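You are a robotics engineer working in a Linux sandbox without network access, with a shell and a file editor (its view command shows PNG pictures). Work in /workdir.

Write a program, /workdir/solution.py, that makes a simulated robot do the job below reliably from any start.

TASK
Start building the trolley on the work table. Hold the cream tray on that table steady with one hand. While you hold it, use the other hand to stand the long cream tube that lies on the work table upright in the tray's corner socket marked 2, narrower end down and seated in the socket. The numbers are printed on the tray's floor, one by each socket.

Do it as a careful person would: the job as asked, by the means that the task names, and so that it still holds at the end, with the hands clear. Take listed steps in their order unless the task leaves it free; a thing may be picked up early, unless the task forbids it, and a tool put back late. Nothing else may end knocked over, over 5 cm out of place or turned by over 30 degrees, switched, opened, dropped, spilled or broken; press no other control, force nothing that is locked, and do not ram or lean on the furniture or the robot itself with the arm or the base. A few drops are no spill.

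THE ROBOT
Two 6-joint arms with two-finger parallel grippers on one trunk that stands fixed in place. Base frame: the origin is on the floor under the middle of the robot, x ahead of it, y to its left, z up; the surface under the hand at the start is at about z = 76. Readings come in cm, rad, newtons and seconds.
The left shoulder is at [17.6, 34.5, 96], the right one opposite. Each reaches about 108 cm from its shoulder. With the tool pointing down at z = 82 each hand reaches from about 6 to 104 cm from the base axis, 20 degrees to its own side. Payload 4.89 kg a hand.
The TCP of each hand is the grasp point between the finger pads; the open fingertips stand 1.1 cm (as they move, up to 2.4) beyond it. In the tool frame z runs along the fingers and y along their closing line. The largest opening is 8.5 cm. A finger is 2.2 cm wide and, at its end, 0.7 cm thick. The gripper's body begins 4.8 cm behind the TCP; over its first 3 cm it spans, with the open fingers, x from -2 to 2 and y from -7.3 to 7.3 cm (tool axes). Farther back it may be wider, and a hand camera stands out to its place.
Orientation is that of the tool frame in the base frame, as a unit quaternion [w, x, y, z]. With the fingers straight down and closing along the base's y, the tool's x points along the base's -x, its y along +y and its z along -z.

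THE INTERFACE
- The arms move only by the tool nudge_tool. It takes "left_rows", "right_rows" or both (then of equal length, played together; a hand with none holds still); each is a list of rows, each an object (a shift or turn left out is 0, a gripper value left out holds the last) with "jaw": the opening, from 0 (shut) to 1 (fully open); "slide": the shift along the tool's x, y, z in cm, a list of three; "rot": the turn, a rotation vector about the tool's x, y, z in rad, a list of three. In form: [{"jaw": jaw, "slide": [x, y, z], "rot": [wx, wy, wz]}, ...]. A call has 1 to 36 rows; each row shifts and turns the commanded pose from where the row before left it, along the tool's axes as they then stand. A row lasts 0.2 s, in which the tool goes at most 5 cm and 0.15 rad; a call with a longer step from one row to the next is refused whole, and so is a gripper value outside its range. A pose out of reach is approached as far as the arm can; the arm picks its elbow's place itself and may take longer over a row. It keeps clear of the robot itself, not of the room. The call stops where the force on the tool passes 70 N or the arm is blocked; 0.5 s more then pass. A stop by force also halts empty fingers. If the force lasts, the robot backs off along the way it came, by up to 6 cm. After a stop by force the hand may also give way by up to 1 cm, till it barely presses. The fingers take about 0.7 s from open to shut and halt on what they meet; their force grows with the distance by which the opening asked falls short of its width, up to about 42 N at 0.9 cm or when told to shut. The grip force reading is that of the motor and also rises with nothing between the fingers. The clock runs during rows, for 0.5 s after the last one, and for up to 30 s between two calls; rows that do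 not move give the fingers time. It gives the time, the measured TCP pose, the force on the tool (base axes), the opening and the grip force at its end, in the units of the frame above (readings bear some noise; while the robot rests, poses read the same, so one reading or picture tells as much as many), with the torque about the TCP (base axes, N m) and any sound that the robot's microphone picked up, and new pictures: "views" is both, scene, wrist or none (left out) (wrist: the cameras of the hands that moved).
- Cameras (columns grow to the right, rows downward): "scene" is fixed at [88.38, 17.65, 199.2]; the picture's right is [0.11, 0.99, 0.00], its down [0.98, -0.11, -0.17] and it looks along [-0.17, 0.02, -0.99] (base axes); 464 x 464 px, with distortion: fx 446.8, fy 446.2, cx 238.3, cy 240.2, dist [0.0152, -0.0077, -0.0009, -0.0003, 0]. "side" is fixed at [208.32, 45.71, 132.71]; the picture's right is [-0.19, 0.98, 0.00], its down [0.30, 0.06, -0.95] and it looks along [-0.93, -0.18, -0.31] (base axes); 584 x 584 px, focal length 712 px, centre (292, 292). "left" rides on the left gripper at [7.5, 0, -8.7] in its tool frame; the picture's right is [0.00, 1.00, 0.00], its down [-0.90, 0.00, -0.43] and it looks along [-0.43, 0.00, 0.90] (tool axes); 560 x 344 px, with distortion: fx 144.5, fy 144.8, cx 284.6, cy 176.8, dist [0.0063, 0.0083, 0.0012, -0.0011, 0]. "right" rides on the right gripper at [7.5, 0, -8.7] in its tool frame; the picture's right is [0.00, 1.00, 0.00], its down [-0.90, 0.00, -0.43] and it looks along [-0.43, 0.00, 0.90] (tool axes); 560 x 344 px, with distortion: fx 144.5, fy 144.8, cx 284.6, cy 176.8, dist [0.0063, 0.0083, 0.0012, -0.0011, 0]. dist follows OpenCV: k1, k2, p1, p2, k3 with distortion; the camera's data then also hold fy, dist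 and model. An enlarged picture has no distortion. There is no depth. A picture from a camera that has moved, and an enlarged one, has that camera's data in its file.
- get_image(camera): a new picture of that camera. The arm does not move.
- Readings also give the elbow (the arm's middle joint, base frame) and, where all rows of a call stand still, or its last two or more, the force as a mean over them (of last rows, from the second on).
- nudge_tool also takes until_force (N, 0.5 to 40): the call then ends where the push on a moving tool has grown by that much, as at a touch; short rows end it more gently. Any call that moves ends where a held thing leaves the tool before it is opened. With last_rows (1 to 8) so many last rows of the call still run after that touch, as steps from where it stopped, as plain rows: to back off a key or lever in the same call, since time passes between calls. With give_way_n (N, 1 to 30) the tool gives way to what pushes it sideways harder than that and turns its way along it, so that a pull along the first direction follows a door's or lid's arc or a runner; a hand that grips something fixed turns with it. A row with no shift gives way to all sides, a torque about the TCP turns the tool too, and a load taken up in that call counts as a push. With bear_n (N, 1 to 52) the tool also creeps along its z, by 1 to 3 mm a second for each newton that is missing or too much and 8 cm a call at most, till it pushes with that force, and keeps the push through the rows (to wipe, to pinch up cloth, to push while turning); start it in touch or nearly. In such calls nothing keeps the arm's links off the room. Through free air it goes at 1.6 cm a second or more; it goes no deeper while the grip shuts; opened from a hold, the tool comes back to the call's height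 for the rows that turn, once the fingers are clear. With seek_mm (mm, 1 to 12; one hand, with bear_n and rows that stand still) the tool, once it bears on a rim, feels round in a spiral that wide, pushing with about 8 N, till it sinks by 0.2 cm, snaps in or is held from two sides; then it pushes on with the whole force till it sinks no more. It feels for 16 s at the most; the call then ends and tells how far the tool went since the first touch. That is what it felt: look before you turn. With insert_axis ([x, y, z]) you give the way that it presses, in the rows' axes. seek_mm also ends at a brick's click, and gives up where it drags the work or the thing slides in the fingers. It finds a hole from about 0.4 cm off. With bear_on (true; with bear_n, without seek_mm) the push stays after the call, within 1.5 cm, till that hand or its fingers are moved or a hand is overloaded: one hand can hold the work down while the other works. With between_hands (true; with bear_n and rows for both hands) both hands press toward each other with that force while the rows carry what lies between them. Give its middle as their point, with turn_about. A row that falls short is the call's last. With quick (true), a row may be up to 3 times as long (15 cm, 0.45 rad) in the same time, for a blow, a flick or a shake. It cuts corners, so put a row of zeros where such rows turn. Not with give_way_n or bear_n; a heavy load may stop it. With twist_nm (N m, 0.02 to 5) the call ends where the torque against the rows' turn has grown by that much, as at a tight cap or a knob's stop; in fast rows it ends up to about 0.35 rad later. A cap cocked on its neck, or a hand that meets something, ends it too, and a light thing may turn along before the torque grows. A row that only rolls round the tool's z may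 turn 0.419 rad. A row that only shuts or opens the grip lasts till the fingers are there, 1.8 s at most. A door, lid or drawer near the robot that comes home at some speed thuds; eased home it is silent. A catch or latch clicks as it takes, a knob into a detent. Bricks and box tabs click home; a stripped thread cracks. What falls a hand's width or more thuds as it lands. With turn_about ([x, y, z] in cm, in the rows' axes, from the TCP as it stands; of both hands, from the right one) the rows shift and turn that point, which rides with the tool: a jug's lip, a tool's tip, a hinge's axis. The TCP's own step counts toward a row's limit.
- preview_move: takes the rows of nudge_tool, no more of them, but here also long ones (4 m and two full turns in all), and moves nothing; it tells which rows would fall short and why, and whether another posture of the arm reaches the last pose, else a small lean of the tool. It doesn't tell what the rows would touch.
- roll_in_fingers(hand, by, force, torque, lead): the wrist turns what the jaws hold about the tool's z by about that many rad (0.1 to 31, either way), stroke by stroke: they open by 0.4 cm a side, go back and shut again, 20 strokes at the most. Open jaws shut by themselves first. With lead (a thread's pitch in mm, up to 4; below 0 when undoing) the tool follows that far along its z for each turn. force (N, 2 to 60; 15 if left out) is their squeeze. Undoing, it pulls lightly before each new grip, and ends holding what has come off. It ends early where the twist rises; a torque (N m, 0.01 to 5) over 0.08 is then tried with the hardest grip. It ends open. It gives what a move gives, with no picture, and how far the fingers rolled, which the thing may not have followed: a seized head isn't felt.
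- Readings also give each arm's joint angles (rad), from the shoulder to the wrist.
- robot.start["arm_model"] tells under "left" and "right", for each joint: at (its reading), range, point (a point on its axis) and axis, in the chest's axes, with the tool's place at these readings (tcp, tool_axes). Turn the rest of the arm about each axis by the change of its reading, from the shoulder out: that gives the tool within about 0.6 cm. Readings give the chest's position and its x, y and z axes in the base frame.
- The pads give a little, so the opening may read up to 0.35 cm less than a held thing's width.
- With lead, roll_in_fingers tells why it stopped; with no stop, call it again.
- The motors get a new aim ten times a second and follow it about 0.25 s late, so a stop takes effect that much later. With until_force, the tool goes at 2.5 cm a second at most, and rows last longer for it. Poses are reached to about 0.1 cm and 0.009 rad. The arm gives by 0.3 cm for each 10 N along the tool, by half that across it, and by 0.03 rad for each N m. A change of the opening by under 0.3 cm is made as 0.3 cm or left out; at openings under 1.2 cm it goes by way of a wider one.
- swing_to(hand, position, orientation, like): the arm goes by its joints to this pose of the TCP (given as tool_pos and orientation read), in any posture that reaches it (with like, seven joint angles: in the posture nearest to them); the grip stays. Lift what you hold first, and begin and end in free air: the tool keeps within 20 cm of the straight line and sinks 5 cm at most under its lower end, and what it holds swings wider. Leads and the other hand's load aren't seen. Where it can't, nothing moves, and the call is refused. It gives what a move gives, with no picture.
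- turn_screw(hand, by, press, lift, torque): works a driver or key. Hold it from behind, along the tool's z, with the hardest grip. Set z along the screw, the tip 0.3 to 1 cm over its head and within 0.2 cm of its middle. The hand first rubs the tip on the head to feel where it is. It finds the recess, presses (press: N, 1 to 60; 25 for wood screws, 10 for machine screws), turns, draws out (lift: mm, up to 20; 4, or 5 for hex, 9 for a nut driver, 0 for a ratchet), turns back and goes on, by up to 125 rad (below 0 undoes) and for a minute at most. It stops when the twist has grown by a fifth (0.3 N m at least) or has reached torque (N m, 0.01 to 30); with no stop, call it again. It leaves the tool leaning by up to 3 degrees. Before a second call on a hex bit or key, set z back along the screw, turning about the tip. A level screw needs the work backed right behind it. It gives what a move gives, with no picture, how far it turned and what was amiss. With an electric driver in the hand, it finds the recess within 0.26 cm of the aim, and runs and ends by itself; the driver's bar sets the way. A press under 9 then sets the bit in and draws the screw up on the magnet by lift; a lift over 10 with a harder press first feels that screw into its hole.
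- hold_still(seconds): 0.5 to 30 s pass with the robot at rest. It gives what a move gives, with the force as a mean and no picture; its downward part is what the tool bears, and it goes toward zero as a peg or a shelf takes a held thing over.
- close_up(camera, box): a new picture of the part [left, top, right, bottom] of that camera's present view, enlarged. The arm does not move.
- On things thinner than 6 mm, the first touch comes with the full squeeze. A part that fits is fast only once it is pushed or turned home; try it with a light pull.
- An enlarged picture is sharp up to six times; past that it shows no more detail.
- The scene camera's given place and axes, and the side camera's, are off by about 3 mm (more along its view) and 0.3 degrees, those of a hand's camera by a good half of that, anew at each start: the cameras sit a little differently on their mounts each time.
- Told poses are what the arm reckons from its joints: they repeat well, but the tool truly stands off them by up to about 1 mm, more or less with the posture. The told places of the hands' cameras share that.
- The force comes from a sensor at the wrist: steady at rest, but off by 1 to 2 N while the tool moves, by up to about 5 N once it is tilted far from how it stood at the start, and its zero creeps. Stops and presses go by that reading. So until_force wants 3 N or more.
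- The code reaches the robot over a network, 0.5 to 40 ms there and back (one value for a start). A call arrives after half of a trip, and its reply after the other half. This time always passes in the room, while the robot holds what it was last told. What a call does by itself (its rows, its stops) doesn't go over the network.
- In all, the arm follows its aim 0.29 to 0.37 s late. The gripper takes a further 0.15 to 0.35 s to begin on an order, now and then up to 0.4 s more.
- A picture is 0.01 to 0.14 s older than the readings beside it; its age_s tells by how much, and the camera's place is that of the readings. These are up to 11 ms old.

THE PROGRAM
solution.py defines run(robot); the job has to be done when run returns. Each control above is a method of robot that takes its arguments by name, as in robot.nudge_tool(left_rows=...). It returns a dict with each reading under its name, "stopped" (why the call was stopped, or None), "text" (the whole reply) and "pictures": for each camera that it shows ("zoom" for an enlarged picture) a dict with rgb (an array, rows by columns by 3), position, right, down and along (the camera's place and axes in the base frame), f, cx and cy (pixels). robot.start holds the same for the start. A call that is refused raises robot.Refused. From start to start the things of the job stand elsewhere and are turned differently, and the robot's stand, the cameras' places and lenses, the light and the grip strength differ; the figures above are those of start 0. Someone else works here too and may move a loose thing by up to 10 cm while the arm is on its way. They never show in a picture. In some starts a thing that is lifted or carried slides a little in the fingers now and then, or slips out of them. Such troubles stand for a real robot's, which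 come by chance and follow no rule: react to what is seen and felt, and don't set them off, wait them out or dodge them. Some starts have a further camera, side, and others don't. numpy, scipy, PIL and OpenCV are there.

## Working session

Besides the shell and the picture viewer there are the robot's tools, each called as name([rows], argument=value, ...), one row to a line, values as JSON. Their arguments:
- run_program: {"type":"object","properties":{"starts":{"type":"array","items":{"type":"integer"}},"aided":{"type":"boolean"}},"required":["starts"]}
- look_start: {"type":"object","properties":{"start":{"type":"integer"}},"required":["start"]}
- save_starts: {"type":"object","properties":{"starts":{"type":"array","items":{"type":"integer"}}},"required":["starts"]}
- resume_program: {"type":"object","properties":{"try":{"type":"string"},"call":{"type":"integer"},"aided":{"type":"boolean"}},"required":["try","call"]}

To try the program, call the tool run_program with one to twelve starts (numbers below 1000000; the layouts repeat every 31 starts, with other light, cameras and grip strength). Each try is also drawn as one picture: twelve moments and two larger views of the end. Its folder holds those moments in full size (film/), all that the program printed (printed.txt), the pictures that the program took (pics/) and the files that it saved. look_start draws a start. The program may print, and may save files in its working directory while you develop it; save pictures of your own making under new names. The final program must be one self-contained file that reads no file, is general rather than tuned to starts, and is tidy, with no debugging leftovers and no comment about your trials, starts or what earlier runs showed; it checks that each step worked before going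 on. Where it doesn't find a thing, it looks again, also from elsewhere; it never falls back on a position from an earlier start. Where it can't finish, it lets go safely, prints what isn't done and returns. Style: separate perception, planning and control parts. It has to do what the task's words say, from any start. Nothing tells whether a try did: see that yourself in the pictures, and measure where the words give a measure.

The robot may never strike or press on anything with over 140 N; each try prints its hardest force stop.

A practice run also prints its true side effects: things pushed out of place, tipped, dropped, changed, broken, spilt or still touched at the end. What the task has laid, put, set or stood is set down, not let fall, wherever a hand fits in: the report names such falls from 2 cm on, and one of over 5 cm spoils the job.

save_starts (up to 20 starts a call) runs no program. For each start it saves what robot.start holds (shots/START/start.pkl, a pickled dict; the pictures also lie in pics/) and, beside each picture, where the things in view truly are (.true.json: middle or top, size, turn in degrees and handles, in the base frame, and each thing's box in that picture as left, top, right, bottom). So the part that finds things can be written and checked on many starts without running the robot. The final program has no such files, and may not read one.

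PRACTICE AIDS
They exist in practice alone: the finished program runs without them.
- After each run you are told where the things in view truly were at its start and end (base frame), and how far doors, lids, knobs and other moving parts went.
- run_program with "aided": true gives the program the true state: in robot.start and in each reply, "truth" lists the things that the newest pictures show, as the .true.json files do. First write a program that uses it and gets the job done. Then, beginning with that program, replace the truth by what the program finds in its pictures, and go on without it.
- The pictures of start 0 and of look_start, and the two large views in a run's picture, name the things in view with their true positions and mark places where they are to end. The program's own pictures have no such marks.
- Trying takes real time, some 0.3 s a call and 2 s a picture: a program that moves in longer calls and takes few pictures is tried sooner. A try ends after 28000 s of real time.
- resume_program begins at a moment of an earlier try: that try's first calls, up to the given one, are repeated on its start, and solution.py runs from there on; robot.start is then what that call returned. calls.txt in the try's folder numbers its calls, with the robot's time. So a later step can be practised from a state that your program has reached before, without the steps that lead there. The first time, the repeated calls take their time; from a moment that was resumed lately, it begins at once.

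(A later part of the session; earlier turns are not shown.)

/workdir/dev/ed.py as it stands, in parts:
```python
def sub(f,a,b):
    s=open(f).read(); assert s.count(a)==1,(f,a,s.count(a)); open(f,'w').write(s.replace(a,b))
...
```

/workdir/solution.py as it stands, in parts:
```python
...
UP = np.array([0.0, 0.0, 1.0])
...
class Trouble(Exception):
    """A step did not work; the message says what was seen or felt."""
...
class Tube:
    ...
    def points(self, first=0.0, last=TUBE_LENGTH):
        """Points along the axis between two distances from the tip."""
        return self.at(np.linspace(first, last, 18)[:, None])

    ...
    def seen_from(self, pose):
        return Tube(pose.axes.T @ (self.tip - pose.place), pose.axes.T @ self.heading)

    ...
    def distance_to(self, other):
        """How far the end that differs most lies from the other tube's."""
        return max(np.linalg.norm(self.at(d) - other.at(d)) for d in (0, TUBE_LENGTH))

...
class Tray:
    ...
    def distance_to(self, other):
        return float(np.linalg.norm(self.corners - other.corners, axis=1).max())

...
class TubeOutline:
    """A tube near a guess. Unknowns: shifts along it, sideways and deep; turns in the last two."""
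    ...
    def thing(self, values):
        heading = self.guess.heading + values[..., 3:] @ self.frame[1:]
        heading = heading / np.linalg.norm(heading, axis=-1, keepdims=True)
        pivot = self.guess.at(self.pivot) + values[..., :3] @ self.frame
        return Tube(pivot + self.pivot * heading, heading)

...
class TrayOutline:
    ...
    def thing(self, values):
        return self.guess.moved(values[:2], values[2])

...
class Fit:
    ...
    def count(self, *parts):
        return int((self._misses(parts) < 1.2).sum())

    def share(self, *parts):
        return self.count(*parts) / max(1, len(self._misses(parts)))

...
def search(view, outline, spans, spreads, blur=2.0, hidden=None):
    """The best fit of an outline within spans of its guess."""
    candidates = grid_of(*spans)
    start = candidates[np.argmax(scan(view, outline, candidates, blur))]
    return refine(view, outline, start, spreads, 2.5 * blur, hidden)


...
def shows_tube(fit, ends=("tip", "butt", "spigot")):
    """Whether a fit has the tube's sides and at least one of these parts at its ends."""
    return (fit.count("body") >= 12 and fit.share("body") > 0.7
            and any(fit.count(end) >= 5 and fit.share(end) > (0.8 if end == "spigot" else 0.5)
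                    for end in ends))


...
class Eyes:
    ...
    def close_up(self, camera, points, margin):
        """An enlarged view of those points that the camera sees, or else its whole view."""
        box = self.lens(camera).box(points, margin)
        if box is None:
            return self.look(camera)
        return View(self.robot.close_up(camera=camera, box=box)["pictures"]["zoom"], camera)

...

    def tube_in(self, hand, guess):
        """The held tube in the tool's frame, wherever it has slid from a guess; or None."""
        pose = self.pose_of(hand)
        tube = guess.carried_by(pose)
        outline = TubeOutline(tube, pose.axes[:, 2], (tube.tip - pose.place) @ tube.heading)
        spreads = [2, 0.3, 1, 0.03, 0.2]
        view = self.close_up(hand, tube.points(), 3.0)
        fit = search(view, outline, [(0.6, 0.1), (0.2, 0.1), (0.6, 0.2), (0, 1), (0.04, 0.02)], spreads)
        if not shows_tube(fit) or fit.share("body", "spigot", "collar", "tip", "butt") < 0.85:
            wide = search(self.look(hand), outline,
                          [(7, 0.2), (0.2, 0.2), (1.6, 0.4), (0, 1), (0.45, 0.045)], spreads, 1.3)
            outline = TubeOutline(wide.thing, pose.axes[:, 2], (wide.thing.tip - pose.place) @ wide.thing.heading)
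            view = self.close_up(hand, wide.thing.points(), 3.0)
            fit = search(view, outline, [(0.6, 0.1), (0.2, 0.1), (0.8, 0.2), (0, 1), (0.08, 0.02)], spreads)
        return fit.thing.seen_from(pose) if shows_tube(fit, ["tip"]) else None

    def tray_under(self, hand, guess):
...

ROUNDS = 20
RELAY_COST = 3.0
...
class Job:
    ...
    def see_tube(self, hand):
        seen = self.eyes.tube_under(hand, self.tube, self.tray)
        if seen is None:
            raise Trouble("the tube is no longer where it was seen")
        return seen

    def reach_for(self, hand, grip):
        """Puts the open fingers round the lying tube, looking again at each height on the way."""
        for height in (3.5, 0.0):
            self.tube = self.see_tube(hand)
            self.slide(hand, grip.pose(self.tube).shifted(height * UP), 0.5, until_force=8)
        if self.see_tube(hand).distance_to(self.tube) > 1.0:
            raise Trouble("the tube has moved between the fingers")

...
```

```bash
cd /workdir/dev; cat dbg.py; echo ------; cat exp5.py; echo -----; cat build.py ed.py viz.py; ls /workdir /workdir/runs
```

```text
def _dbg():
    import functools,time,builtins
    log=open('log.txt','w')
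    def print(*a): builtins.print(*a,file=log,flush=True)
    def both(*a): print(*a); builtins.print(' '.join(map(str,a))[:110])
    globals()['print']=both
    def f(x):
        if isinstance(x,Tube): return f'Tube({np.round(x.tip,2)},{np.round(x.heading,3)})'
        if isinstance(x,Tray): return f'Tray({np.round(x.middle[:2],2)},{np.degrees(x.yaw):.1f},s={np.round(x.socket[:2],2)})'
        if isinstance(x,Pose): return f'Pose({np.round(x.place,2)},z={np.round(x.axes[:,2],2)})'
        if isinstance(x,Grip): return f'Grip({x.from_tip},{np.degrees(x.lean):.0f},{x.camera_to},{x.jaws})'
        if isinstance(x,Roles): return f'Roles({x.stander},{np.degrees(x.facing):.0f},{x.cost:.2f})'
        if isinstance(x,Fit): return f'Fit({f(x.thing)} '+' '.join(f'{p}={x.count(p)}/{(x.seen&(x.parts==p)).sum()}:{x.error(p):.2f}' for p in dict.fromkeys(x.parts))+')'
        if isinstance(x,np.ndarray): return str(np.round(x,2)) if x.size<7 else 'arr'
        if isinstance(x,(tuple,list)): return '('+', '.join(map(f,x[:5]))+')'
        if isinstance(x,float): return f'{x:.2f}'
        return str(x) if x is None or isinstance(x,(str,int,bool,np.bool_)) else type(x).__name__
    depth=[0]; pics=[0]
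    def wrap(c,n,before=True):
        g=getattr(c,n) if c else globals()[n]
        @functools.wraps(g)
        def w(*a,**k):
            pad='  '*depth[0]
            if before: print(f'{pad}{n} '+' '.join(map(f,a[1:])))
            depth[0]+=1
            try: r=g(*a,**k)
            finally: depth[0]-=1
            if r is not None or not before: print(f'{pad}{n} -> {f(r)}')
            return r
        if c: setattr(c,n,w)
        else: globals()[n]=w
    for n in 'roll lower learn_from_rim is_caught withdraw survey measure_held take lay put_back hold_tray find_mouth enter press_home stand is_done nudge_free'.split():
        if hasattr(Job,n): wrap(Job,n)
    for n in 'find_tray find_tube tube_under tube_in tray_under mouth_and_tip is_standing is_seated'.split():
        if hasattr(Eyes,n): wrap(Eyes,n,False)
    wrap(None,'refine',False); wrap(None,'gap_darkness',False)
    g=Driver._nudge
    def nudge(self,**k):
        r=g(self,**k); R=self.readings
        for h in HANDS:
            if h+'_rows' in k: print('  '*depth[0]+f"| t={R['t']} {h} n={len(k[h+'_rows'])} {R[h+'_tool_pos']} F={R[h+'_wrist_force']} w={R[h+'_grip_width']} g={R[h+'_gripper_force']} {(r or '')[:40]}",*[l for l in R['text'].split('\n') if 'sound' in l or 'hear' in l])
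        return r
    Driver._nudge=nudge
    v=View.__init__
    def vi(self,p,c):
        v(self,p,c); pics[0]+=1; print('  '*depth[0]+f'# pic {pics[0]} {c} f={p["f"]:.0f}')
    View.__init__=vi
_dbg()
------
def run(robot):
    """practice: put the tube somewhere awkward, then do the job with a fresh Job"""
    j=Job(robot); j.withdraw(); j.survey()
    seed=int(abs(robot.start['pictures']['scene']['position'][0])*1000); rng=np.random.default_rng(seed)
    mode=MODES[seed%len(MODES)]
    tray=j.tray
    for attempt in range(6):
      try:
        j.withdraw(); j.survey(); opts=[]
        takes=[(h,g) for h in HANDS for g in (Grip(17.,.52,1,5.),Grip(17.,.52,-1,5.),Grip(17.,.35,1,5.),Grip(17.,.35,-1,5.)) if j.planner.grip_cost(h,g,j.tube,tray) is not None]
        for k in range(6000):
            a=rng.uniform(0,2*np.pi)
            if mode in('in','drop'): t=lying_tube(tray.outward([rng.uniform(-14,14),rng.uniform(-22,22),0]),a); ok=tray.distance_outside(t.points()).max()<-4 or mode=='drop'
            elif mode=='rim': t=lying_tube(tray.outward([rng.uniform(-22,22),rng.uniform(-30,30),0]),a); o=tray.distance_outside(t.points()); ok=o.max()>3 and o.min()<-5
            else:
                sgn=rng.choice([-1,1]); off=(21.9 if mode=='wall_out' else 12.4)
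                t=lying_tube(tray.outward([sgn*off,rng.uniform(-3,3),0]),tray.yaw+rng.choice([-1,1])*np.pi/2); ok=t.points()[:,0].min()>j.tube.middle[0]-14
            if not ok: continue
            opts=[(h,g) for h,g in takes if j.planner.reach(h,[g.pose(t).shifted(z*UP) for z in (0,9)])]
            if opts: break
        if not opts: mode='drop'; continue
        h,g=opts[0]; j.take(h,g); j.travel(h,g.pose(t).shifted(9*UP))
        if mode!='drop': j.driver.straight(h,g.pose(t).shifted(0*UP),0.5,until_force=4)
        j.driver.set_jaws(h,4.3); j.carrier=None
        if 'wall' in mode:
            d=tray.axes[:,0]*sgn*(-1 if mode=='wall_out' else 1); p=j.driver.pose(h)
            j.driver.straight(h,p.shifted(1.3*UP)); p=j.driver.pose(h); j.driver.follow({h:p.line_to(p.shifted(1.0*d+2*UP),2.5)})
        j.rise(h,90); j.withdraw(); break
      except Trouble as e: print('setup',e)
    print('MODE',mode)
    r=robot.get_image(camera='scene'); cv2.imwrite('setup.png',r['pictures']['scene']['rgb'][...,::-1])
    print([ (x['centre'],x['yaw']) for x in r['truth'] if x['name']=='trolley post'])
    j.tray=None; j.planner.misgrips.clear(); print('RESULT',j.run())
MODES=['in','rim','wall_out','wall_in','drop']
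ROUNDS=10
-----
import sys,glob
def source(skip=(),extra=''):
    return ''.join(open(f).read() for f in sorted(glob.glob('/workdir/dev/parts/*.py')) if not any(k in f for k in skip))+extra
def module(skip=()):
    import types
    src=source(skip); open('/workdir/dev/_built.py','w').write(src)
    import importlib,_built; importlib.reload(_built); return _built
if __name__=='__main__':
    extra=''.join('\n\n'+open(f).read() for f in sys.argv[1:])
    open('/workdir/solution.py','w').write(source(extra=extra))
def sub(f,a,b):
    s=open(f).read(); assert s.count(a)==1,(f,a,s.count(a)); open(f,'w').write(s.replace(a,b))
def between(f,a,b,new):
    s=open(f).read(); i=s.index(a); j=s.index(b,i) if b else len(s); open(f,'w').write(s[:i]+new+s[j:])
H,G,P,L,C,J=('/workdir/dev/parts/'+n+'.py' for n in '00_head 10_geometry 20_perception 30_planning 40_control 50_job'.split())
from t_plan import *
def draw(rgb,view,outline,fit=None,k=2,values=None):
    im=cv2.resize(rgb,None,fx=k,fy=k,interpolation=cv2.INTER_CUBIC)
    n={TubeOutline:5}.get(type(outline),3)
    px,nr,seen=edges_in(view,outline,np.zeros(n) if values is None else values)
    for i,p in enumerate(px):
        if not seen[i]: continue
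        c=(255,255,0) if fit is None else (0,255,0) if fit.misses[i]<1.2 else (255,0,0) if fit.seen[i] else (0,0,255)
        cv2.circle(im,tuple(np.rint(((p+.5)*k-.5)*16).astype(int)),20,c,-1,cv2.LINE_AA,4)
    return im
def tool(r,h):
    w,x,y,z=r[h+'_orientation']; return Pose(np.array(r[h+'_tool_pos']),Rotation.from_quat([x,y,z,w]).as_matrix())

def pic(path):
    d=json.load(open(path+'.json')); d={k:np.array(v) if isinstance(v,list) else v for k,v in d.items()}; d['rgb']=cv2.imread(path+'.png')[...,::-1].copy(); return d
def pics(run): return [f[:-4] for f in sorted(glob.glob(f'/workdir/runs/{run}/pics/*.png'))]
def fs(x): return ' '.join(f'{p}={x.count(p)}/{(x.seen&(x.parts==p)).sum()}:{x.error(p):.2f}' for p in dict.fromkeys(x.parts))
/workdir:
dev
out
pics
runs
shots
solution.py
start0

/workdir/runs:
003_start0
004_start24
005_start0
005_start28
005_start55
006_start12
006_start20
006_start26
007_start12
007_start20
008_start20
009_start0
009_start26
010_start0
010_start26
011_start26
012_start0
013_start26
014_start0
015_start1
015_start2
015_start3
015_start4
015_start5
015_start6
015_start7
015_start8
016_start10
016_start11
016_start13
016_start14
016_start15
016_start16
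016_start17
016_start9
017_start10
017_start11
017_start13
017_start14
017_start15
017_start17
017_start18
017_start19
017_start21
017_start9
```

```bash
cd /workdir/dev; cat > /tmp/e.py <<'EOF'
from ed import *
sub(P,'''        return fit.thing.seen_from(pose) if shows_tube(fit, ["tip"]) else None
''','''        return fit.thing.seen_from(pose) if shows_tube(fit, ["tip", "spigot"]) else None
''')
sub(P,'''    def tube_in(self, hand, guess):''','''    def is_between_fingers(self, hand, tube):
        """Whether the hand's camera sees the sides of the lying tube close to this place."""
        fit = search(self.close_up(hand, tube.points(), 4.0), TubeOutline(tube, UP),
                     [(0, 1), (0.9, 0.15), (0.5, 0.5), (0.03, 0.015), (0, 1)],
                     [0.1, 1, 0.7, 0.03, 0.03])
        return fit.count("body") >= 12 and fit.share("body") > 0.7

    def tube_in(self, hand, guess):''')
sub(J,'''        if self.see_tube(hand).distance_to(self.tube) > 1.0:
            raise Trouble("the tube has moved between the fingers")''','''        if not self.eyes.is_between_fingers(hand, self.tube):
            raise Trouble("the tube isn't seen between the fingers")''')
sub(J,'ROUNDS = 20','ROUNDS = 30')
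EOF
python /tmp/e.py; sed -i 's/find_tray find_tube tube_under/find_tray find_tube is_between_fingers tube_under/' dbg.py
python - <<'EOF'
s=open('/workdir/dev/exp5.py').read()
s=s.replace("seed=int(abs(robot.start['pictures']['scene']['position'][0])*1000); rng","seed=int(abs(robot.start['pictures']['scene']['position'][0])*100+abs(robot.start['pictures']['scene']['position'][1])*700+.5); rng")
s=s.replace("MODES=['in','rim','wall_out','wall_in','drop']","MODES=['rim','wall_out','wall_in']")
open('/workdir/dev/exp5.py','w').write(s)
EOF
python build.py dbg.py exp5.py; tail -5 ../solution.py
```

```text
    r=robot.get_image(camera='scene'); cv2.imwrite('setup.png',r['pictures']['scene']['rgb'][...,::-1])
    print([ (x['centre'],x['yaw']) for x in r['truth'] if x['name']=='trolley post'])
    j.tray=None; j.planner.misgrips.clear(); print('RESULT',j.run())
MODES=['rim','wall_out','wall_in']
ROUNDS=10Traceback (most recent call last):
  File "/tmp/e.py", line 1, in <module>
    from ed import *
ModuleNotFoundError: No module named 'ed'
```

run_program(starts=[9,10,11,13,14,15,17,18,19], aided=true)

```text
start 9: the program ran to its end; ended at 193 s after 91 calls; force stops 0; side effects: none; picture: runs/018_start9/film.png
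truly, at the start (base frame, cm): base tray middle [102.5, 20.8, 78.3], turned -113.0 degrees; trolley post middle [75.2, -20.1, 77.7], turned -124.0 degrees; base tray socket number 2 top [73.0, 15.5, 78.5], turned -113.0 degrees
truly, at the end (base frame, cm): base tray middle [102.8, 21.6, 78.3], turned -113.0 degrees; trolley post middle [73.4, 16.3, 95.5], turned -98.0 degrees; base tray socket number 2 top [73.4, 16.3, 78.5], turned -113.0 degrees
MODE wall_out
[([93.3, 1.7, 77.7], -113.0)]
RESULT None

start 10: the program ran to its end; ended at 177 s after 79 calls; force stops 0; side effects: none; picture: runs/018_start10/film.png
truly, at the start (base frame, cm): base tray middle [66.7, 20.5, 78.3], turned 74.0 degrees; trolley post middle [50.2, -30.1, 77.7], turned -124.0 degrees; base tray socket number 2 top [95.3, 29.3, 78.5], turned 74.0 degrees
truly, at the end (base frame, cm): base tray middle [66.7, 20.5, 78.3], turned 74.0 degrees; trolley post middle [95.3, 29.3, 95.5], turned -12.0 degrees; base tray socket number 2 top [95.3, 29.3, 78.5], turned 74.0 degrees
MODE rim
[([93.5, 23.9, 82.1], -56.0)]
RESULT None

start 11: the program ran to its end; ended at 405 s after 196 calls; force stops 0; side effects: none; picture: runs/018_start11/film.png
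truly, at the start (base frame, cm): base tray middle [90.3, 41.1, 78.3], turned -47.0 degrees; trolley post middle [75.2, -15.1, 77.7], turned -124.0 degrees; base tray socket number 2 top [83.5, 11.9, 78.5], turned -47.0 degrees
truly, at the end (base frame, cm): base tray middle [90.4, 41.3, 78.3], turned -46.0 degrees; trolley post middle [84.0, 12.0, 95.5], turned 133.0 degrees; base tray socket number 2 top [84.0, 12.0, 78.5], turned -46.0 degrees
setup the tube is no longer where it was seen
setup the left hand was stopped: stopped in row 7 (left hand): the held thing left the tool; the commanded pos
setup the tube is no longer where it was seen
setup the right hand was stopped: stopped in row 7 (right hand): the held thing left the tool; the commanded p
setup the left hand didn't arrive: stopped in row 7 (left hand): the held thing left the tool; the commanded p
MODE drop
[([99.6, 40.8, 78.9], -18.0)]
Trying again: the left hand didn't arrive: stopped in row 8 (left hand): the held thing left the tool; the com
Trying again: the tube is no longer where it was seen.
Trying again: the left hand was stopped: stopped in row 6 (left hand): the held thing left the tool; the comma
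Trying again: the tube is no longer where it was seen.
Trying again: the right hand was stopped: stopped in row 6 (right hand): the held thing left the tool; the com
RESULT None

start 13: the program ran to its end; ended at 363 s after 193 calls; force stops 0; side effects: none; picture: runs/018_start13/film.png
truly, at the start (base frame, cm): base tray middle [74.5, 30.5, 78.3], turned -159.0 degrees; trolley post middle [70.2, -15.1, 77.7], turned -124.0 degrees; base tray socket number 2 top [50.3, 48.1, 78.5], turned -159.0 degrees
truly, at the end (base frame, cm): base tray middle [74.3, 30.4, 78.3], turned -160.0 degrees; trolley post middle [50.1, 48.1, 95.5], turned 90.0 degrees; base tray socket number 2 top [50.1, 48.1, 78.5], turned -160.0 degrees
MODE rim
[([68.7, 9.1, 82.2], 57.0)]
Trying again: the left hand didn't arrive: stopped in row 13 (left hand): the held thing left the tool; the co
Trying again: the left hand didn't arrive: stopped in row 10 (left hand): the held thing left the tool; the co
Trying again: the left hand was stopped: stopped in row 6 (left hand): the held thing left the tool; the comma
Trying again: the left hand didn't arrive: stopped in row 4 (left hand): the held thing left the tool; the com
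Trying again: the left hand didn't arrive: stopped in row 13 (left hand): the held thing left the tool; the co
Trying again: the left hand was stopped: stopped in row 5 (left hand): the held thing left the tool; the comma
Trying again: the tube has slid too far in the left hand.
RESULT None

start 14: the program ran to its end; ended at 555 s after 308 calls; force stops 0; side effects: none; picture: runs/018_start14/film.png
truly, at the start (base frame, cm): base tray middle [65.9, 18.8, 78.3], turned 76.0 degrees; trolley post middle [50.2, -30.1, 77.7], turned -124.0 degrees; base tray socket number 2 top [94.1, 28.8, 78.5], turned 76.0 degrees
truly, at the end (base frame, cm): base tray middle [65.9, 18.8, 78.3], turned 76.0 degrees; trolley post middle [100.9, 21.5, 80.9], turned -97.0 degrees; base tray socket number 2 top [94.1, 28.8, 78.5], turned 76.0 degrees
setup the tube is no longer where it was seen
MODE wall_in
[([60.2, 7.1, 78.8], -104.0)]
Trying again: the left hand didn't arrive: stopped in row 18 (left hand): the held thing left the tool; the co
Trying again: neither hand can reach the tube.
Trying again: the tube wasn't found.
Trying again: neither hand can reach the tube.
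Trying again: neither hand can reach the tube.
Trying again: neither hand can reach the tube.
Trying again: neither hand can reach the tube.
Trying again: the tube wasn't found.
Trying again: neither hand can reach the tube.
RESULT the tube isn't seen standing in the socket

start 15: the program ran to its end; ended at 242 s after 114 calls; force stops 0; side effects: none; picture: runs/018_start15/film.png
truly, at the start (base frame, cm): base tray middle [63.5, 16.4, 78.3], turned 100.0 degrees; trolley post middle [50.2, -30.1, 77.7], turned -124.0 degrees; base tray socket number 2 top [85.3, 37.0, 78.5], turned 100.0 degrees
truly, at the end (base frame, cm): base tray middle [63.5, 16.3, 78.3], turned 100.0 degrees; trolley post middle [85.1, 37.0, 95.5], turned -80.0 degrees; base tray socket number 2 top [85.1, 37.0, 78.5], turned 100.0 degrees
MODE wall_in
[([63.9, 3.7, 78.9], 100.0)]
Trying again: the left hand didn't arrive: stopped in row 15 (left hand): the held thing left the tool; the co
Trying again: the left hand was stopped: stopped in row 6 (left hand): the held thing left the tool; the comma
RESULT None

start 17: the program ran to its end; ended at 210 s after 103 calls; force stops 0; side effects: none; picture: runs/018_start17/film.png
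truly, at the start (base frame, cm): base tray middle [78.5, 46.1, 78.3], turned 33.0 degrees; trolley post middle [75.2, -10.1, 77.7], turned -124.0 degrees; base tray socket number 2 top [105.9, 34.0, 78.5], turned 33.0 degrees
truly, at the end (base frame, cm): base tray middle [78.6, 46.2, 78.3], turned 33.0 degrees; trolley post middle [106.1, 34.1, 95.5], turned -72.0 degrees; base tray socket number 2 top [106.1, 34.1, 78.5], turned 33.0 degrees
setup the right hand didn't arrive: stopped in row 8 (right hand): the held thing left the tool; the commanded
setup the tube is no longer where it was seen
setup the left hand was stopped: stopped in row 6 (left hand): the held thing left the tool; the commanded pos
MODE rim
[([65.5, 53.3, 80.8], 107.0)]
RESULT None

start 18: the program ran to its end; ended at 196 s after 97 calls; force stops 0; side effects: none; picture: runs/018_start18/film.png
truly, at the start (base frame, cm): base tray middle [84.2, 24.4, 78.3], turned 100.0 degrees; trolley post middle [80.2, -20.1, 77.7], turned -124.0 degrees; base tray socket number 2 top [105.9, 45.1, 78.5], turned 100.0 degrees
truly, at the end (base frame, cm): base tray middle [84.2, 24.4, 78.3], turned 100.0 degrees; trolley post middle [105.9, 45.1, 95.5], turned 11.0 degrees; base tray socket number 2 top [105.9, 45.1, 78.5], turned 100.0 degrees
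setup the tube is no longer where it was seen
setup the tube is no longer where it was seen
MODE drop
[([80.2, -20.1, 77.7], -124.0)]
RESULT None

start 19: the program ran to its end; ended at 155 s after 86 calls; force stops 0; side effects: none; picture: runs/018_start19/film.png
truly, at the start (base frame, cm): base tray middle [94.5, 38.7, 78.3], turned 153.0 degrees; trolley post middle [80.2, -15.1, 77.7], turned -124.0 degrees; base tray socket number 2 top [91.0, 68.4, 78.5], turned 153.0 degrees
truly, at the end (base frame, cm): base tray middle [94.4, 38.7, 78.3], turned 153.0 degrees; trolley post middle [91.0, 68.5, 95.5], turned 14.0 degrees; base tray socket number 2 top [91.0, 68.5, 78.5], turned 153.0 degrees
MODE drop
[([84.6, 21.4, 81.4], -157.0)]
RESULT None
```

```bash
cd /workdir/dev; PYTHONPATH=. python /tmp/e.py; grep -n "ROUNDS" parts/50_job.py; grep -v "refine\|# pic" ../runs/018_start14/log.txt | sed -n '/MODE/,$p' | cut -c1-200 | head -90
```

```text
6:ROUNDS = 30
334:        for _ in range(ROUNDS):
MODE wall_in
[([60.2, 7.1, 78.8], -104.0)]
withdraw 
survey 
  find_tray -> Tray([65.25 18.62],76.2,s=[93.46 28.68])
  find_tube -> (Tube([43.18 10.82 78.86],[-0.972  0.237  0.   ]), Room)
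  withdraw 
roll left Grip(17.0,30,1,0.0) [ 0.24  0.97 -0.  ]
  | t=87.5 left n=3 [41.38, 61.97, 107.93] F=[0.3, -0.3, -0.1] w=0.0 g=29.1 
  | t=92.0 left n=19 [59.68, 6.82, 88.81] F=[1.1, -1.3, 0.3] w=0.0 g=28.7 
  tube_under -> Tube([43.74 11.14 78.86],[-0.971  0.24   0.   ])
  | t=95.1 left n=9 [60.17, 6.7, 84.84] F=[1.2, -1.4, 0.4] w=0.0 g=28.9 
  | t=98.5 left n=17 [60.15, 6.71, 83.19] F=[0.9, -1.3, 0.9] w=0.0 g=28.8 stopped in row 14 (left hand): the force
  | t=101.4 left n=11 [60.82, 9.4, 83.08] F=[0.0, -0.2, 4.7] w=0.0 g=28.5 
  | t=102.4 left n=2 [60.81, 9.42, 84.65] F=[1.4, -1.3, -0.5] w=0.0 g=29.3 
  | t=103.7 left n=3 [60.5, 8.05, 84.79] F=[1.1, -1.2, -0.1] w=0.0 g=28.9 
  | t=107.1 left n=17 [60.5, 8.04, 83.18] F=[0.8, -1.0, 0.6] w=0.0 g=28.4 stopped in row 14 (left hand): the force
  | t=109.9 left n=11 [61.16, 10.75, 83.14] F=[0.1, -0.8, 4.5] w=0.0 g=28.9 
  | t=111.0 left n=2 [61.11, 10.77, 84.57] F=[1.3, -0.9, -0.4] w=0.0 g=29.5 
  | t=112.3 left n=3 [60.8, 9.39, 84.76] F=[1.1, -1.1, 0.3] w=0.0 g=28.3 
  | t=115.6 left n=16 [60.93, 9.38, 83.18] F=[1.2, -0.9, 1.1] w=0.0 g=28.9 stopped in row 14 (left hand): the force
  | t=118.5 left n=11 [61.58, 12.07, 83.19] F=[0.4, -1.0, 4.4] w=0.0 g=28.7 
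  | t=119.5 left n=2 [61.59, 12.1, 84.52] F=[1.1, -1.1, -0.4] w=0.0 g=28.7 
  | t=120.6 left n=2 [61.55, 12.09, 87.51] F=[1.5, -1.3, -0.7] w=0.0 g=28.8 
withdraw 
  | t=122.7 left n=3 [61.56, 12.1, 87.51] F=[1.6, -1.4, -0.8] w=5.0 g=0.1 
  | t=127.0 left n=18 [41.37, 61.98, 107.75] F=[0.1, 0.1, -0.2] w=5.0 g=0.1 
survey 
  find_tray -> Tray([65.26 18.64],76.2,s=[93.47 28.72])
  find_tube -> (Tube([44.36 15.6  78.86],[-0.972  0.237  0.   ]), Room)
  withdraw 
stand Roles(left,-2,0.36) Grip(12.0,30,1,8.5)
  take left Grip(12.0,30,1,8.5)
    | t=131.7 left n=3 [41.36, 61.96, 107.75] F=[0.5, 0.2, -0.1] w=8.48 g=0.1 
    | t=135.8 left n=17 [56.01, 12.73, 88.91] F=[1.4, -1.1, -0.3] w=8.48 g=0.1 
    tube_under -> Tube([44.97 15.85 78.86],[-0.971  0.239  0.   ])
    | t=139.5 left n=12 [56.61, 13.06, 83.37] F=[1.6, -1.4, -0.1] w=8.48 g=0.0 
    tube_under -> Tube([44.94 15.9  78.86],[-0.971  0.24   0.   ])
    | t=142.3 left n=8 [56.6, 12.93, 79.81] F=[1.1, -1.2, 0.3] w=8.48 g=0.0 
    tube_under -> Tube([44.97 15.89 78.86],[-0.971  0.239  0.   ])
    | t=145.2 left n=3 [56.61, 12.94, 79.84] F=[2.2, -1.5, 2.7] w=3.44 g=36.0 
    | t=147.2 left n=7 [56.6, 12.93, 88.78] F=[1.2, -1.1, -0.6] w=3.44 g=35.6 
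  measure_held 
    tube_in -> Tube([10.03  0.08  6.73],[0.879 0.003 0.477])
  | t=151.5 left n=19 [84.94, 25.97, 97.03] F=[-0.9, 1.9, 0.8] w=0.0 g=27.6 stopped in row 18 (left hand): the held  heard: thud
Trying again: the left hand didn't arrive: stopped in row 18 (left hand): the held thing left the tool; the commanded pose is now the measured one.
withdraw 
  | t=152.7 left n=3 [84.96, 25.97, 97.02] F=[-0.9, 2.0, 0.7] w=0.0 g=27.9 
  | t=154.6 left n=3 [84.96, 25.97, 97.02] F=[-0.9, 1.9, 0.5] w=4.97 g=0.0 
  | t=159.1 left n=19 [41.35, 61.99, 107.97] F=[0.4, 0.4, -0.2] w=4.97 g=0.0 
survey 
  find_tray -> Tray([65.26 18.69],76.3,s=[93.47 28.78])
  find_tube -> None
  find_tube -> None
  | t=172.9 left n=16 [42.24, 12.18, 118.11] F=[-0.9, 1.1, 0.0] w=4.97 g=0.0 
  find_tube -> None
  | t=179.3 left n=16 [41.58, 61.96, 107.75] F=[0.3, 0.2, -0.1] w=4.97 g=0.0 
  | t=183.4 right n=17 [42.85, -7.65, 118.0] F=[0.0, -0.6, -1.2] w=5.04 g=0.1 
  find_tube -> None
  | t=189.3 right n=17 [41.65, -62.03, 108.03] F=[0.3, -0.1, 0.4] w=5.04 g=0.0 
  | t=193.4 left n=17 [26.09, 13.43, 117.9] F=[-1.1, 0.5, 0.1] w=4.97 g=0.0 
  find_tube -> (Tube([84.86 22.87 83.5 ],[-0.982  0.082  0.168]), Room)
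  withdraw 
    | t=199.8 left n=17 [41.4, 61.92, 108.0] F=[0.3, -0.1, -0.3] w=4.97 g=0.0 
Trying again: neither hand can reach the tube.
withdraw 
survey 
  find_tray -> Tray([65.27 18.66],76.2,s=[93.47 28.75])
  find_tube -> None
  find_tube -> None
  | t=214.4 left n=16 [42.41, 12.16, 118.05] F=[-1.2, 1.3, 0.1] w=4.97 g=0.1 
  find_tube -> None
  | t=221.3 left n=16 [41.5, 61.95, 107.66] F=[0.7, -0.2, -0.2] w=4.97 g=0.0 
  | t=225.4 right n=17 [43.14, -7.58, 118.06] F=[1.0, -0.1, 0.0] w=5.04 g=0.1 
  find_tube -> None
  | t=231.9 right n=17 [41.4, -61.92, 107.63] F=[0.4, 0.1, 0.2] w=5.04 g=0.1 
  | t=236.0 left n=17 [26.22, 13.42, 117.98] F=[-0.8, 0.5, -0.2] w=4.97 g=0.1 
  find_tube -> None
  | t=242.8 left n=17 [41.52, 61.9, 108.09] F=[0.4, 0.2, -0.1] w=4.97 g=0.0 
  | t=247.1 right n=18 [25.93, -10.04, 117.94] F=[0.5, -0.2, -0.3] w=5.04 g=0.1 
  find_tube -> None
  | t=253.2 right n=18 [41.37, -62.08, 107.95] F=[-0.2, -0.1, 0.1] w=5.04 g=0.0 
  | t=257.3 left n=17 [60.75, 10.18, 117.9] F=[-0.7, 1.0, 0.1] w=4.97 g=0.1 
  find_tube -> None
  | t=263.4 left n=17 [41.48, 62.01, 107.6] F=[0.1, 0.5, 0.1] w=4.97 g=0.0 
  | t=267.9 right n=19 [61.33, -5.6, 118.07] F=[0.3, -0.8, -0.6] w=5.04 g=0.2 
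  find_tube -> None
  | t=275.6 right n=19 [41.32, -61.98, 107.67] F=[0.0, -0.1, 1.0] w=5.04 g=0.0 
Trying again: the tube wasn't found.
withdraw 
```

View /workdir/runs/018_start14/film.png

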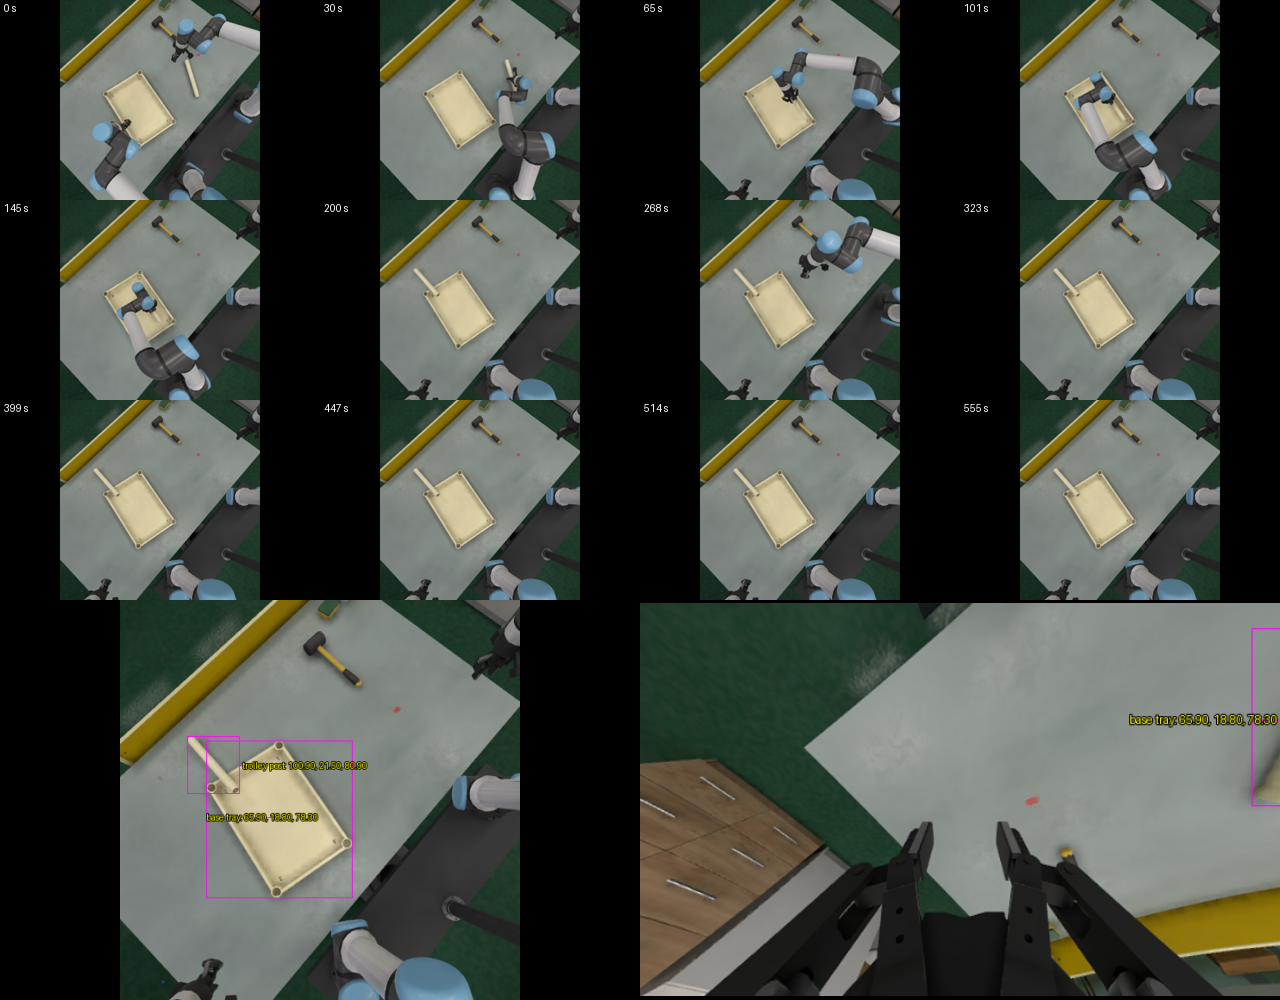

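```bash
cd /workdir/runs; for r in 015_* 017_* 018_*; do echo "== $r"; grep -h "tube_in ->\|held \|^  *take \|w=0.0 " $r/log.txt | grep -v "n=3 \|measure_held" | grep "tube_in\|the held\|take" | grep -v Trying | cut -c1-130; done | head -230
```

```text
== 015_start1
== 015_start2
== 015_start3
== 015_start4
== 015_start5
== 015_start6
== 015_start7
== 015_start8
== 017_start10
  take left Grip(12.0,30,1,8.5)
    tube_in -> Tube([10.   -0.02  6.83],[0.885 0.001 0.465])
    tube_in -> Tube([ 9.89 -0.01  6.78],[0.873 0.003 0.488])
== 017_start11
  | t=96.1 left n=7 [87.05, 31.04, 88.69] F=[-2.1, 1.6, -0.1] w=0.0 g=20.0 stopped in row 6 (left hand): the held t
  | t=152.6 left n=7 [86.98, 31.45, 90.32] F=[-2.0, 2.1, 0.6] w=0.0 g=20.7 stopped in row 7 (left hand): the held t
  | t=188.5 left n=17 [56.21, 2.43, 86.1] F=[-1.2, 1.9, 1.2] w=0.0 g=14.0 stopped in row 4 (left hand): the held t heard: thud
  take right Grip(12.0,30,1,8.5)
    tube_in -> Tube([9.87 0.26 6.87],[0.87  0.004 0.493])
    tube_in -> Tube([9.82 0.17 7.54],[0.839 0.    0.544])
== 017_start13
  | t=80.3 right n=7 [66.48, -11.16, 87.68] F=[-0.1, 1.1, -0.7] w=2.32 g=0.1 stopped in row 7 (right hand): the held 
setup the right hand was stopped: stopped in row 7 (right hand): the held thing left the tool; the commanded pose is now the measu
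  take left Grip(12.0,30,1,8.5)
    | t=176.0 left n=6 [74.67, 36.12, 88.46] F=[0.4, 1.9, -1.3] w=0.0 g=28.2 stopped in row 6 (left hand): the held t
  take left Grip(12.0,30,1,8.5)
    tube_in -> Tube([9.77 0.13 7.15],[0.886 0.003 0.464])
  | t=207.6 left n=20 [71.02, 38.42, 91.53] F=[0.4, 1.4, -1.3] w=0.0 g=27.0 stopped in row 5 (left hand): the held t
  take left Grip(12.0,30,1,8.5)
    tube_in -> Tube([9.74 0.13 7.14],[0.883 0.001 0.469])
    tube_in -> Tube([9.72 0.1  7.92],[ 0.837 -0.001  0.548])
== 017_start14
  take left Grip(12.0,30,1,8.5)
    tube_in -> Tube([10.08 -0.09  6.53],[0.896 0.002 0.444])
    tube_in -> Tube([9.99 0.11 6.55],[0.874 0.002 0.486])
== 017_start15
  | t=35.3 left n=7 [50.16, -29.93, 87.79] F=[0.3, -0.6, -0.2] w=0.0 g=24.2 stopped in row 7 (left hand): the held t
setup the left hand was stopped: stopped in row 7 (left hand): the held thing left the tool; the commanded pose is now the measure
  take left Grip(12.0,30,1,8.5)
    tube_in -> Tube([10.1  -0.08  6.84],[ 0.896 -0.     0.444])
  | t=120.0 left n=35 [69.42, 18.91, 90.52] F=[0.2, 0.2, -0.4] w=0.0 g=24.5 stopped in row 5 (left hand): the held t heard: thud
  take left Grip(12.0,30,1,8.5)
    tube_in -> Tube([10.02 -0.15  6.84],[ 0.878 -0.013  0.479])
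  | t=154.3 left n=34 [70.84, 20.85, 91.59] F=[0.3, 0.1, -0.6] w=0.0 g=23.0 stopped in row 8 (left hand): the held t heard: thud
  take left Grip(12.0,30,1,8.5)
    tube_in -> None
  take left Grip(12.0,30,1,8.5)
    tube_in -> Tube([ 9.96 -0.13  6.79],[ 0.877 -0.006  0.48 ])
    tube_in -> Tube([10.15 -0.1   6.6 ],[0.875 0.005 0.484])
== 017_start17
  | t=34.0 right n=7 [75.08, -9.95, 83.99] F=[-0.8, -0.5, 0.0] w=0.0 g=25.0 stopped in row 5 (right hand): the held 
setup the right hand was stopped: stopped in row 5 (right hand): the held thing left the tool; the commanded pose is now the measu
| t=66.9 right n=36 [76.76, -7.27, 89.47] F=[-0.8, 0.0, 0.0] w=0.0 g=25.4 stopped in row 6 (right hand): the held  heard: thud
setup the right hand didn't arrive: stopped in row 6 (right hand): the held thing left the tool; the commanded pose is now the mea
  | t=97.2 left n=7 [79.79, -4.8, 87.86] F=[-1.0, 0.8, 0.5] w=2.38 g=0.0 stopped in row 7 (left hand): the held t
setup the left hand was stopped: stopped in row 7 (left hand): the held thing left the tool; the commanded pose is now the measure
  | t=126.0 left n=6 [79.88, -5.18, 87.47] F=[-1.5, 0.4, 0.9] w=0.0 g=23.5 stopped in row 6 (left hand): the held t
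setup the left hand was stopped: stopped in row 6 (left hand): the held thing left the tool; the commanded pose is now the measure
  | t=154.6 left n=7 [80.08, -5.29, 85.87] F=[-0.8, 0.4, 0.5] w=0.0 g=26.0 stopped in row 6 (left hand): the held t
setup the left hand was stopped: stopped in row 6 (left hand): the held thing left the tool; the commanded pose is now the measure
  take left Grip(12.0,30,1,8.5)
    | t=224.2 left n=6 [63.01, 3.5, 86.72] F=[2.0, -1.1, 0.3] w=0.0 g=26.0 stopped in row 6 (left hand): the held t
  take left Grip(12.0,30,1,8.5)
    | t=253.1 left n=6 [62.89, 3.55, 85.21] F=[2.2, -1.2, 0.0] w=2.38 g=0.0 stopped in row 5 (left hand): the held t
  take left Grip(12.0,30,1,8.5)
    tube_in -> Tube([9.86 0.18 6.97],[0.869 0.005 0.495])
    tube_in -> Tube([9.86 0.13 6.93],[0.869 0.006 0.494])
== 017_start18
  take left Grip(12.0,30,1,8.5)
    tube_in -> Tube([10.09  0.03  6.74],[0.884 0.001 0.467])
    tube_in -> Tube([10.01  0.15  6.58],[ 0.866 -0.002  0.499])
== 017_start19
  take left Grip(12.0,30,1,8.5)
    tube_in -> Tube([10.07 -0.11  7.86],[ 0.85  -0.006  0.526])
    tube_in -> Tube([9.91 0.04 7.38],[ 0.843 -0.006  0.537])
== 017_start21
  take left Grip(12.0,30,1,8.5)
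    tube_in -> Tube([9.88 0.09 6.9 ],[0.884 0.001 0.468])
    tube_in -> Tube([9.81 0.04 6.97],[0.871 0.003 0.492])
== 017_start9
  take right Grip(12.0,30,1,8.5)
    tube_in -> Tube([ 9.91 -0.18  7.01],[0.868 0.    0.497])
    tube_in -> Tube([ 9.88 -0.17  7.78],[0.832 0.    0.555])
      tube_in -> Tube([ 9.83 -0.13  7.55],[0.84  0.004 0.542])
== 018_start10
  take left Grip(12.0,30,1,8.5)
    tube_in -> Tube([ 9.99 -0.05  6.71],[ 0.871 -0.002  0.491])
    tube_in -> Tube([ 9.96 -0.07  6.72],[ 0.87  -0.002  0.493])
== 018_start11
  | t=56.4 left n=7 [78.71, -8.97, 86.89] F=[0.2, -2.0, -0.5] w=0.0 g=21.8 stopped in row 7 (left hand): the held t
setup the left hand was stopped: stopped in row 7 (left hand): the held thing left the tool; the commanded pose is now the measure
  | t=112.0 right n=7 [79.19, -9.44, 87.02] F=[0.9, -0.7, 1.3] w=1.76 g=2.1 stopped in row 7 (right hand): the held 
setup the right hand was stopped: stopped in row 7 (right hand): the held thing left the tool; the commanded pose is now the measu
| t=151.1 left n=8 [95.12, 45.5, 88.11] F=[-2.2, 1.6, 0.7] w=0.0 g=21.7 stopped in row 7 (left hand): the held t
setup the left hand didn't arrive: stopped in row 7 (left hand): the held thing left the tool; the commanded pose is now the measu
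  | t=184.8 left n=21 [85.47, 26.75, 88.46] F=[-3.4, 3.1, 0.7] w=0.0 g=20.8 stopped in row 8 (left hand): the held t
  | t=231.7 left n=7 [82.84, 35.93, 87.16] F=[2.1, -1.4, 0.5] w=0.0 g=20.0 stopped in row 6 (left hand): the held t
  | t=283.6 left n=17 [60.17, 0.68, 84.52] F=[0.9, -1.5, -0.1] w=0.0 g=21.1 stopped in row 7 (left hand): the held t
  take right Grip(12.0,30,1,8.5)
    | t=317.1 right n=6 [61.58, -4.07, 87.64] F=[-1.1, 0.3, -2.2] w=0.0 g=19.4 stopped in row 6 (right hand): the held 
  take right Grip(12.0,30,1,8.5)
    tube_in -> Tube([9.91 0.22 6.87],[0.871 0.008 0.49 ])
    tube_in -> Tube([9.96 0.23 7.72],[0.841 0.003 0.54 ])
== 018_start13
  take left Grip(12.0,30,1,8.5)
    tube_in -> Tube([ 9.8  -0.03  6.99],[ 0.869 -0.004  0.495])
  | t=77.6 left n=36 [69.87, 22.3, 90.74] F=[-0.3, -1.8, -1.8] w=0.0 g=21.0 stopped in row 13 (left hand): the held 
  take left Grip(12.0,30,1,8.5)
    tube_in -> Tube([ 9.75 -0.09  7.09],[ 0.869 -0.004  0.495])
  | t=108.5 left n=34 [71.91, 26.03, 92.32] F=[0.2, 0.4, -0.1] w=0.0 g=28.5 stopped in row 10 (left hand): the held 
  take left Grip(12.0,30,1,8.5)
    | t=136.4 left n=6 [72.0, 23.97, 88.76] F=[-0.1, -0.3, 0.6] w=0.0 g=26.1 stopped in row 6 (left hand): the held t
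  take left Grip(12.0,30,1,8.5)
    tube_in -> Tube([ 9.74 -0.05  7.17],[ 0.885 -0.007  0.466])
  | t=166.3 left n=30 [70.88, 26.11, 90.38] F=[-0.4, 0.8, 0.1] w=0.0 g=26.0 stopped in row 4 (left hand): the held t
  take left Grip(12.0,30,1,8.5)
    tube_in -> Tube([ 9.85 -0.08  7.16],[ 0.887 -0.006  0.462])
  | t=198.3 left n=30 [65.57, 33.01, 93.95] F=[0.7, -0.2, -1.3] w=1.65 g=1.7 stopped in row 13 (left hand): the held 
  take left Grip(12.0,30,1,8.5)
    | t=225.4 left n=7 [72.5, 32.8, 87.31] F=[0.2, 1.6, 2.0] w=0.0 g=28.2 stopped in row 5 (left hand): the held t
  take left Grip(12.0,30,1,8.5)
    tube_in -> Tube([10.19  0.04  6.73],[0.918 0.004 0.397])
  take left Grip(12.0,30,1,8.5)
    tube_in -> Tube([ 9.76 -0.04  7.44],[ 0.88  -0.004  0.475])
    tube_in -> Tube([9.81 0.05 8.27],[ 0.82  -0.005  0.573])
      tube_in -> Tube([9.78 0.01 7.82],[ 0.846 -0.009  0.534])
== 018_start14
  take left Grip(12.0,30,1,8.5)
    tube_in -> Tube([10.03  0.08  6.73],[0.879 0.003 0.477])
  | t=151.5 left n=19 [84.94, 25.97, 97.03] F=[-0.9, 1.9, 0.8] w=0.0 g=27.6 stopped in row 18 (left hand): the held  heard: thud
== 018_start15
  take left Grip(12.0,30,1,8.5)
    tube_in -> Tube([10.03 -0.07  6.99],[0.885 0.    0.466])
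  | t=127.0 left n=36 [72.6, 18.03, 93.92] F=[0.0, 0.1, 0.4] w=0.0 g=26.2 stopped in row 15 (left hand): the held 
  take left Grip(12.0,30,1,8.5)
    | t=156.7 left n=7 [70.45, 25.06, 86.6] F=[0.6, 0.2, -1.3] w=0.0 g=22.9 stopped in row 6 (left hand): the held t
  take left Grip(12.0,30,1,8.5)
    tube_in -> Tube([ 9.99 -0.08  6.81],[ 0.872 -0.002  0.489])
    tube_in -> Tube([10.19 -0.15  6.45],[0.878 0.003 0.478])
== 018_start17
| t=31.3 right n=15 [75.07, 5.95, 87.92] F=[-0.2, 1.4, 0.4] w=0.0 g=25.4 stopped in row 8 (right hand): the held  heard: thud
setup the right hand didn't arrive: stopped in row 8 (right hand): the held thing left the tool; the commanded pose is now the mea
  | t=84.5 left n=7 [75.28, 0.48, 85.56] F=[-1.0, 0.6, 1.1] w=0.0 g=23.9 stopped in row 6 (left hand): the held t
setup the left hand was stopped: stopped in row 6 (left hand): the held thing left the tool; the commanded pose is now the measure
  take left Grip(12.0,30,1,8.5)
    tube_in -> Tube([9.88 0.31 7.54],[0.868 0.014 0.496])
    tube_in -> Tube([10.26  0.14  6.77],[0.888 0.003 0.46 ])
== 018_start18
  take left Grip(12.0,30,1,8.5)
    tube_in -> Tube([10.11  0.15  6.55],[0.87  0.002 0.494])
    tube_in -> Tube([10.17  0.16  6.57],[ 0.868 -0.001  0.496])
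== 018_start19
  take left Grip(12.0,30,1,8.5)
    tube_in -> Tube([9.99 0.   8.4 ],[ 0.812 -0.001  0.584])
    tube_in -> Tube([9.8  0.03 7.43],[ 0.835 -0.008  0.55 ])
      tube_in -> Tube([9.7  0.03 6.97],[ 0.86  -0.003  0.51 ])
      tube_in -> Tube([9.83 0.03 7.34],[ 0.841 -0.007  0.542])
      tube_in -> Tube([9.77 0.05 7.09],[ 0.855 -0.004  0.519])
== 018_start9
  take right Grip(12.0,30,1,8.5)
    tube_in -> Tube([ 9.82 -0.18  6.91],[ 0.866 -0.007  0.5  ])
    tube_in -> Tube([ 9.78 -0.19  7.57],[ 0.835 -0.003  0.55 ])grep: 015_start1/log.txt: No such file or directory
grep: 015_start2/log.txt: No such file or directory
grep: 015_start3/log.txt: No such file or directory
grep: 015_start4/log.txt: No such file or directory
grep: 015_start5/log.txt: No such file or directory
grep: 015_start6/log.txt: No such file or directory
grep: 015_start7/log.txt: No such file or directory
grep: 015_start8/log.txt: No such file or directory
```

```bash
cd /workdir/runs; for r in 015_* 016_* 017_* 018_*; do f=$r/log.txt; [ -f $f ] || f=$r/printed.txt; echo "$r g=$(grep -o 'w=3\.[3-6][0-9]* g=[0-9.]*' $f | sed 's/.*g=//' | sort -n | awk '{a[NR]=$1} END{print a[1], a[int((NR+1)/2)], a[NR]}') slips=$(grep '|' $f | grep -c 'the held') lifts=$(grep -c 'n=3 .*w=3\.[3-6]' $f)"; done; grep -h "the held" 018_start13/calls.txt | head -3; head -20 018_start13/calls.txt | cut -c1-200
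```

```text
015_start1 g=23.1 23.6 24.5 slips=0 lifts=2
015_start2 g=25.2 25.8 26.6 slips=2 lifts=6
015_start3 g=28.1 28.8 29.4 slips=0 lifts=3
015_start4 g=28.3 28.9 29.4 slips=0 lifts=2
015_start5 g=23.1 23.4 24.3 slips=0 lifts=2
015_start6 g=33.0 33.7 34.1 slips=2 lifts=4
015_start7 g=25.9 26.7 27.3 slips=2 lifts=5
015_start8 g=28.2 28.7 29.2 slips=0 lifts=2
016_start10 g=28.9 29.4 30.1 slips=0 lifts=2
016_start11 g=   slips=0 lifts=0
016_start13 g=35.6 36.0 36.1 slips=0 lifts=1
016_start14 g=35.9 35.9 36.3 slips=2 lifts=2
016_start15 g=30.9 31.5 32.2 slips=3 lifts=3
016_start16 g=36.3 37.3 38.0 slips=1 lifts=3
016_start17 g=   slips=0 lifts=0
016_start9 g=25.8 25.9 26.3 slips=0 lifts=1
017_start10 g=29.2 29.9 30.3 slips=0 lifts=2
017_start11 g=26.1 26.6 27.1 slips=3 lifts=5
017_start13 g=35.5 35.9 36.5 slips=3 lifts=5
017_start14 g=35.5 36.0 36.2 slips=0 lifts=2
017_start15 g=30.7 31.5 32.2 slips=3 lifts=7
017_start17 g=31.3 31.8 32.3 slips=7 lifts=9
017_start18 g=43.2 43.6 44.4 slips=0 lifts=2
017_start19 g=29.3 29.5 30.0 slips=0 lifts=2
017_start21 g=38.6 39.6 40.3 slips=0 lifts=2
017_start9 g=25.1 25.6 26.7 slips=0 lifts=3
018_start10 g=29.3 29.6 30.1 slips=0 lifts=3
018_start11 g=26.3 26.8 27.2 slips=7 lifts=8
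018_start13 g=34.8 35.6 36.4 slips=6 lifts=10
018_start14 g=35.3 35.8 36.3 slips=1 lifts=2
018_start15 g=31.2 31.6 32.4 slips=2 lifts=4
018_start17 g=30.6 31.5 32.3 slips=2 lifts=4
018_start18 g=43.1 43.9 44.4 slips=0 lifts=2
018_start19 g=29.2 29.8 30.4 slips=0 lifts=2
018_start9 g=25.1 25.5 26.3 slips=0 lifts=2
1 2.1 s nudge_tool
2 6.8 s nudge_tool
3 6.9 s get_image
4 7.7 s close_up
5 9.6 s close_up
6 10.0 s get_image
7 10.9 s close_up
8 12.8 s close_up
9 15.1 s nudge_tool
10 19.4 s nudge_tool
11 19.4 s close_up
12 23.1 s nudge_tool
13 23.1 s close_up
14 25.8 s nudge_tool
15 25.8 s close_up
16 28.3 s nudge_tool
17 30.4 s nudge_tool
18 38.0 s nudge_tool
19 40.8 s nudge_tool
20 42.5 s nudge_tool
```

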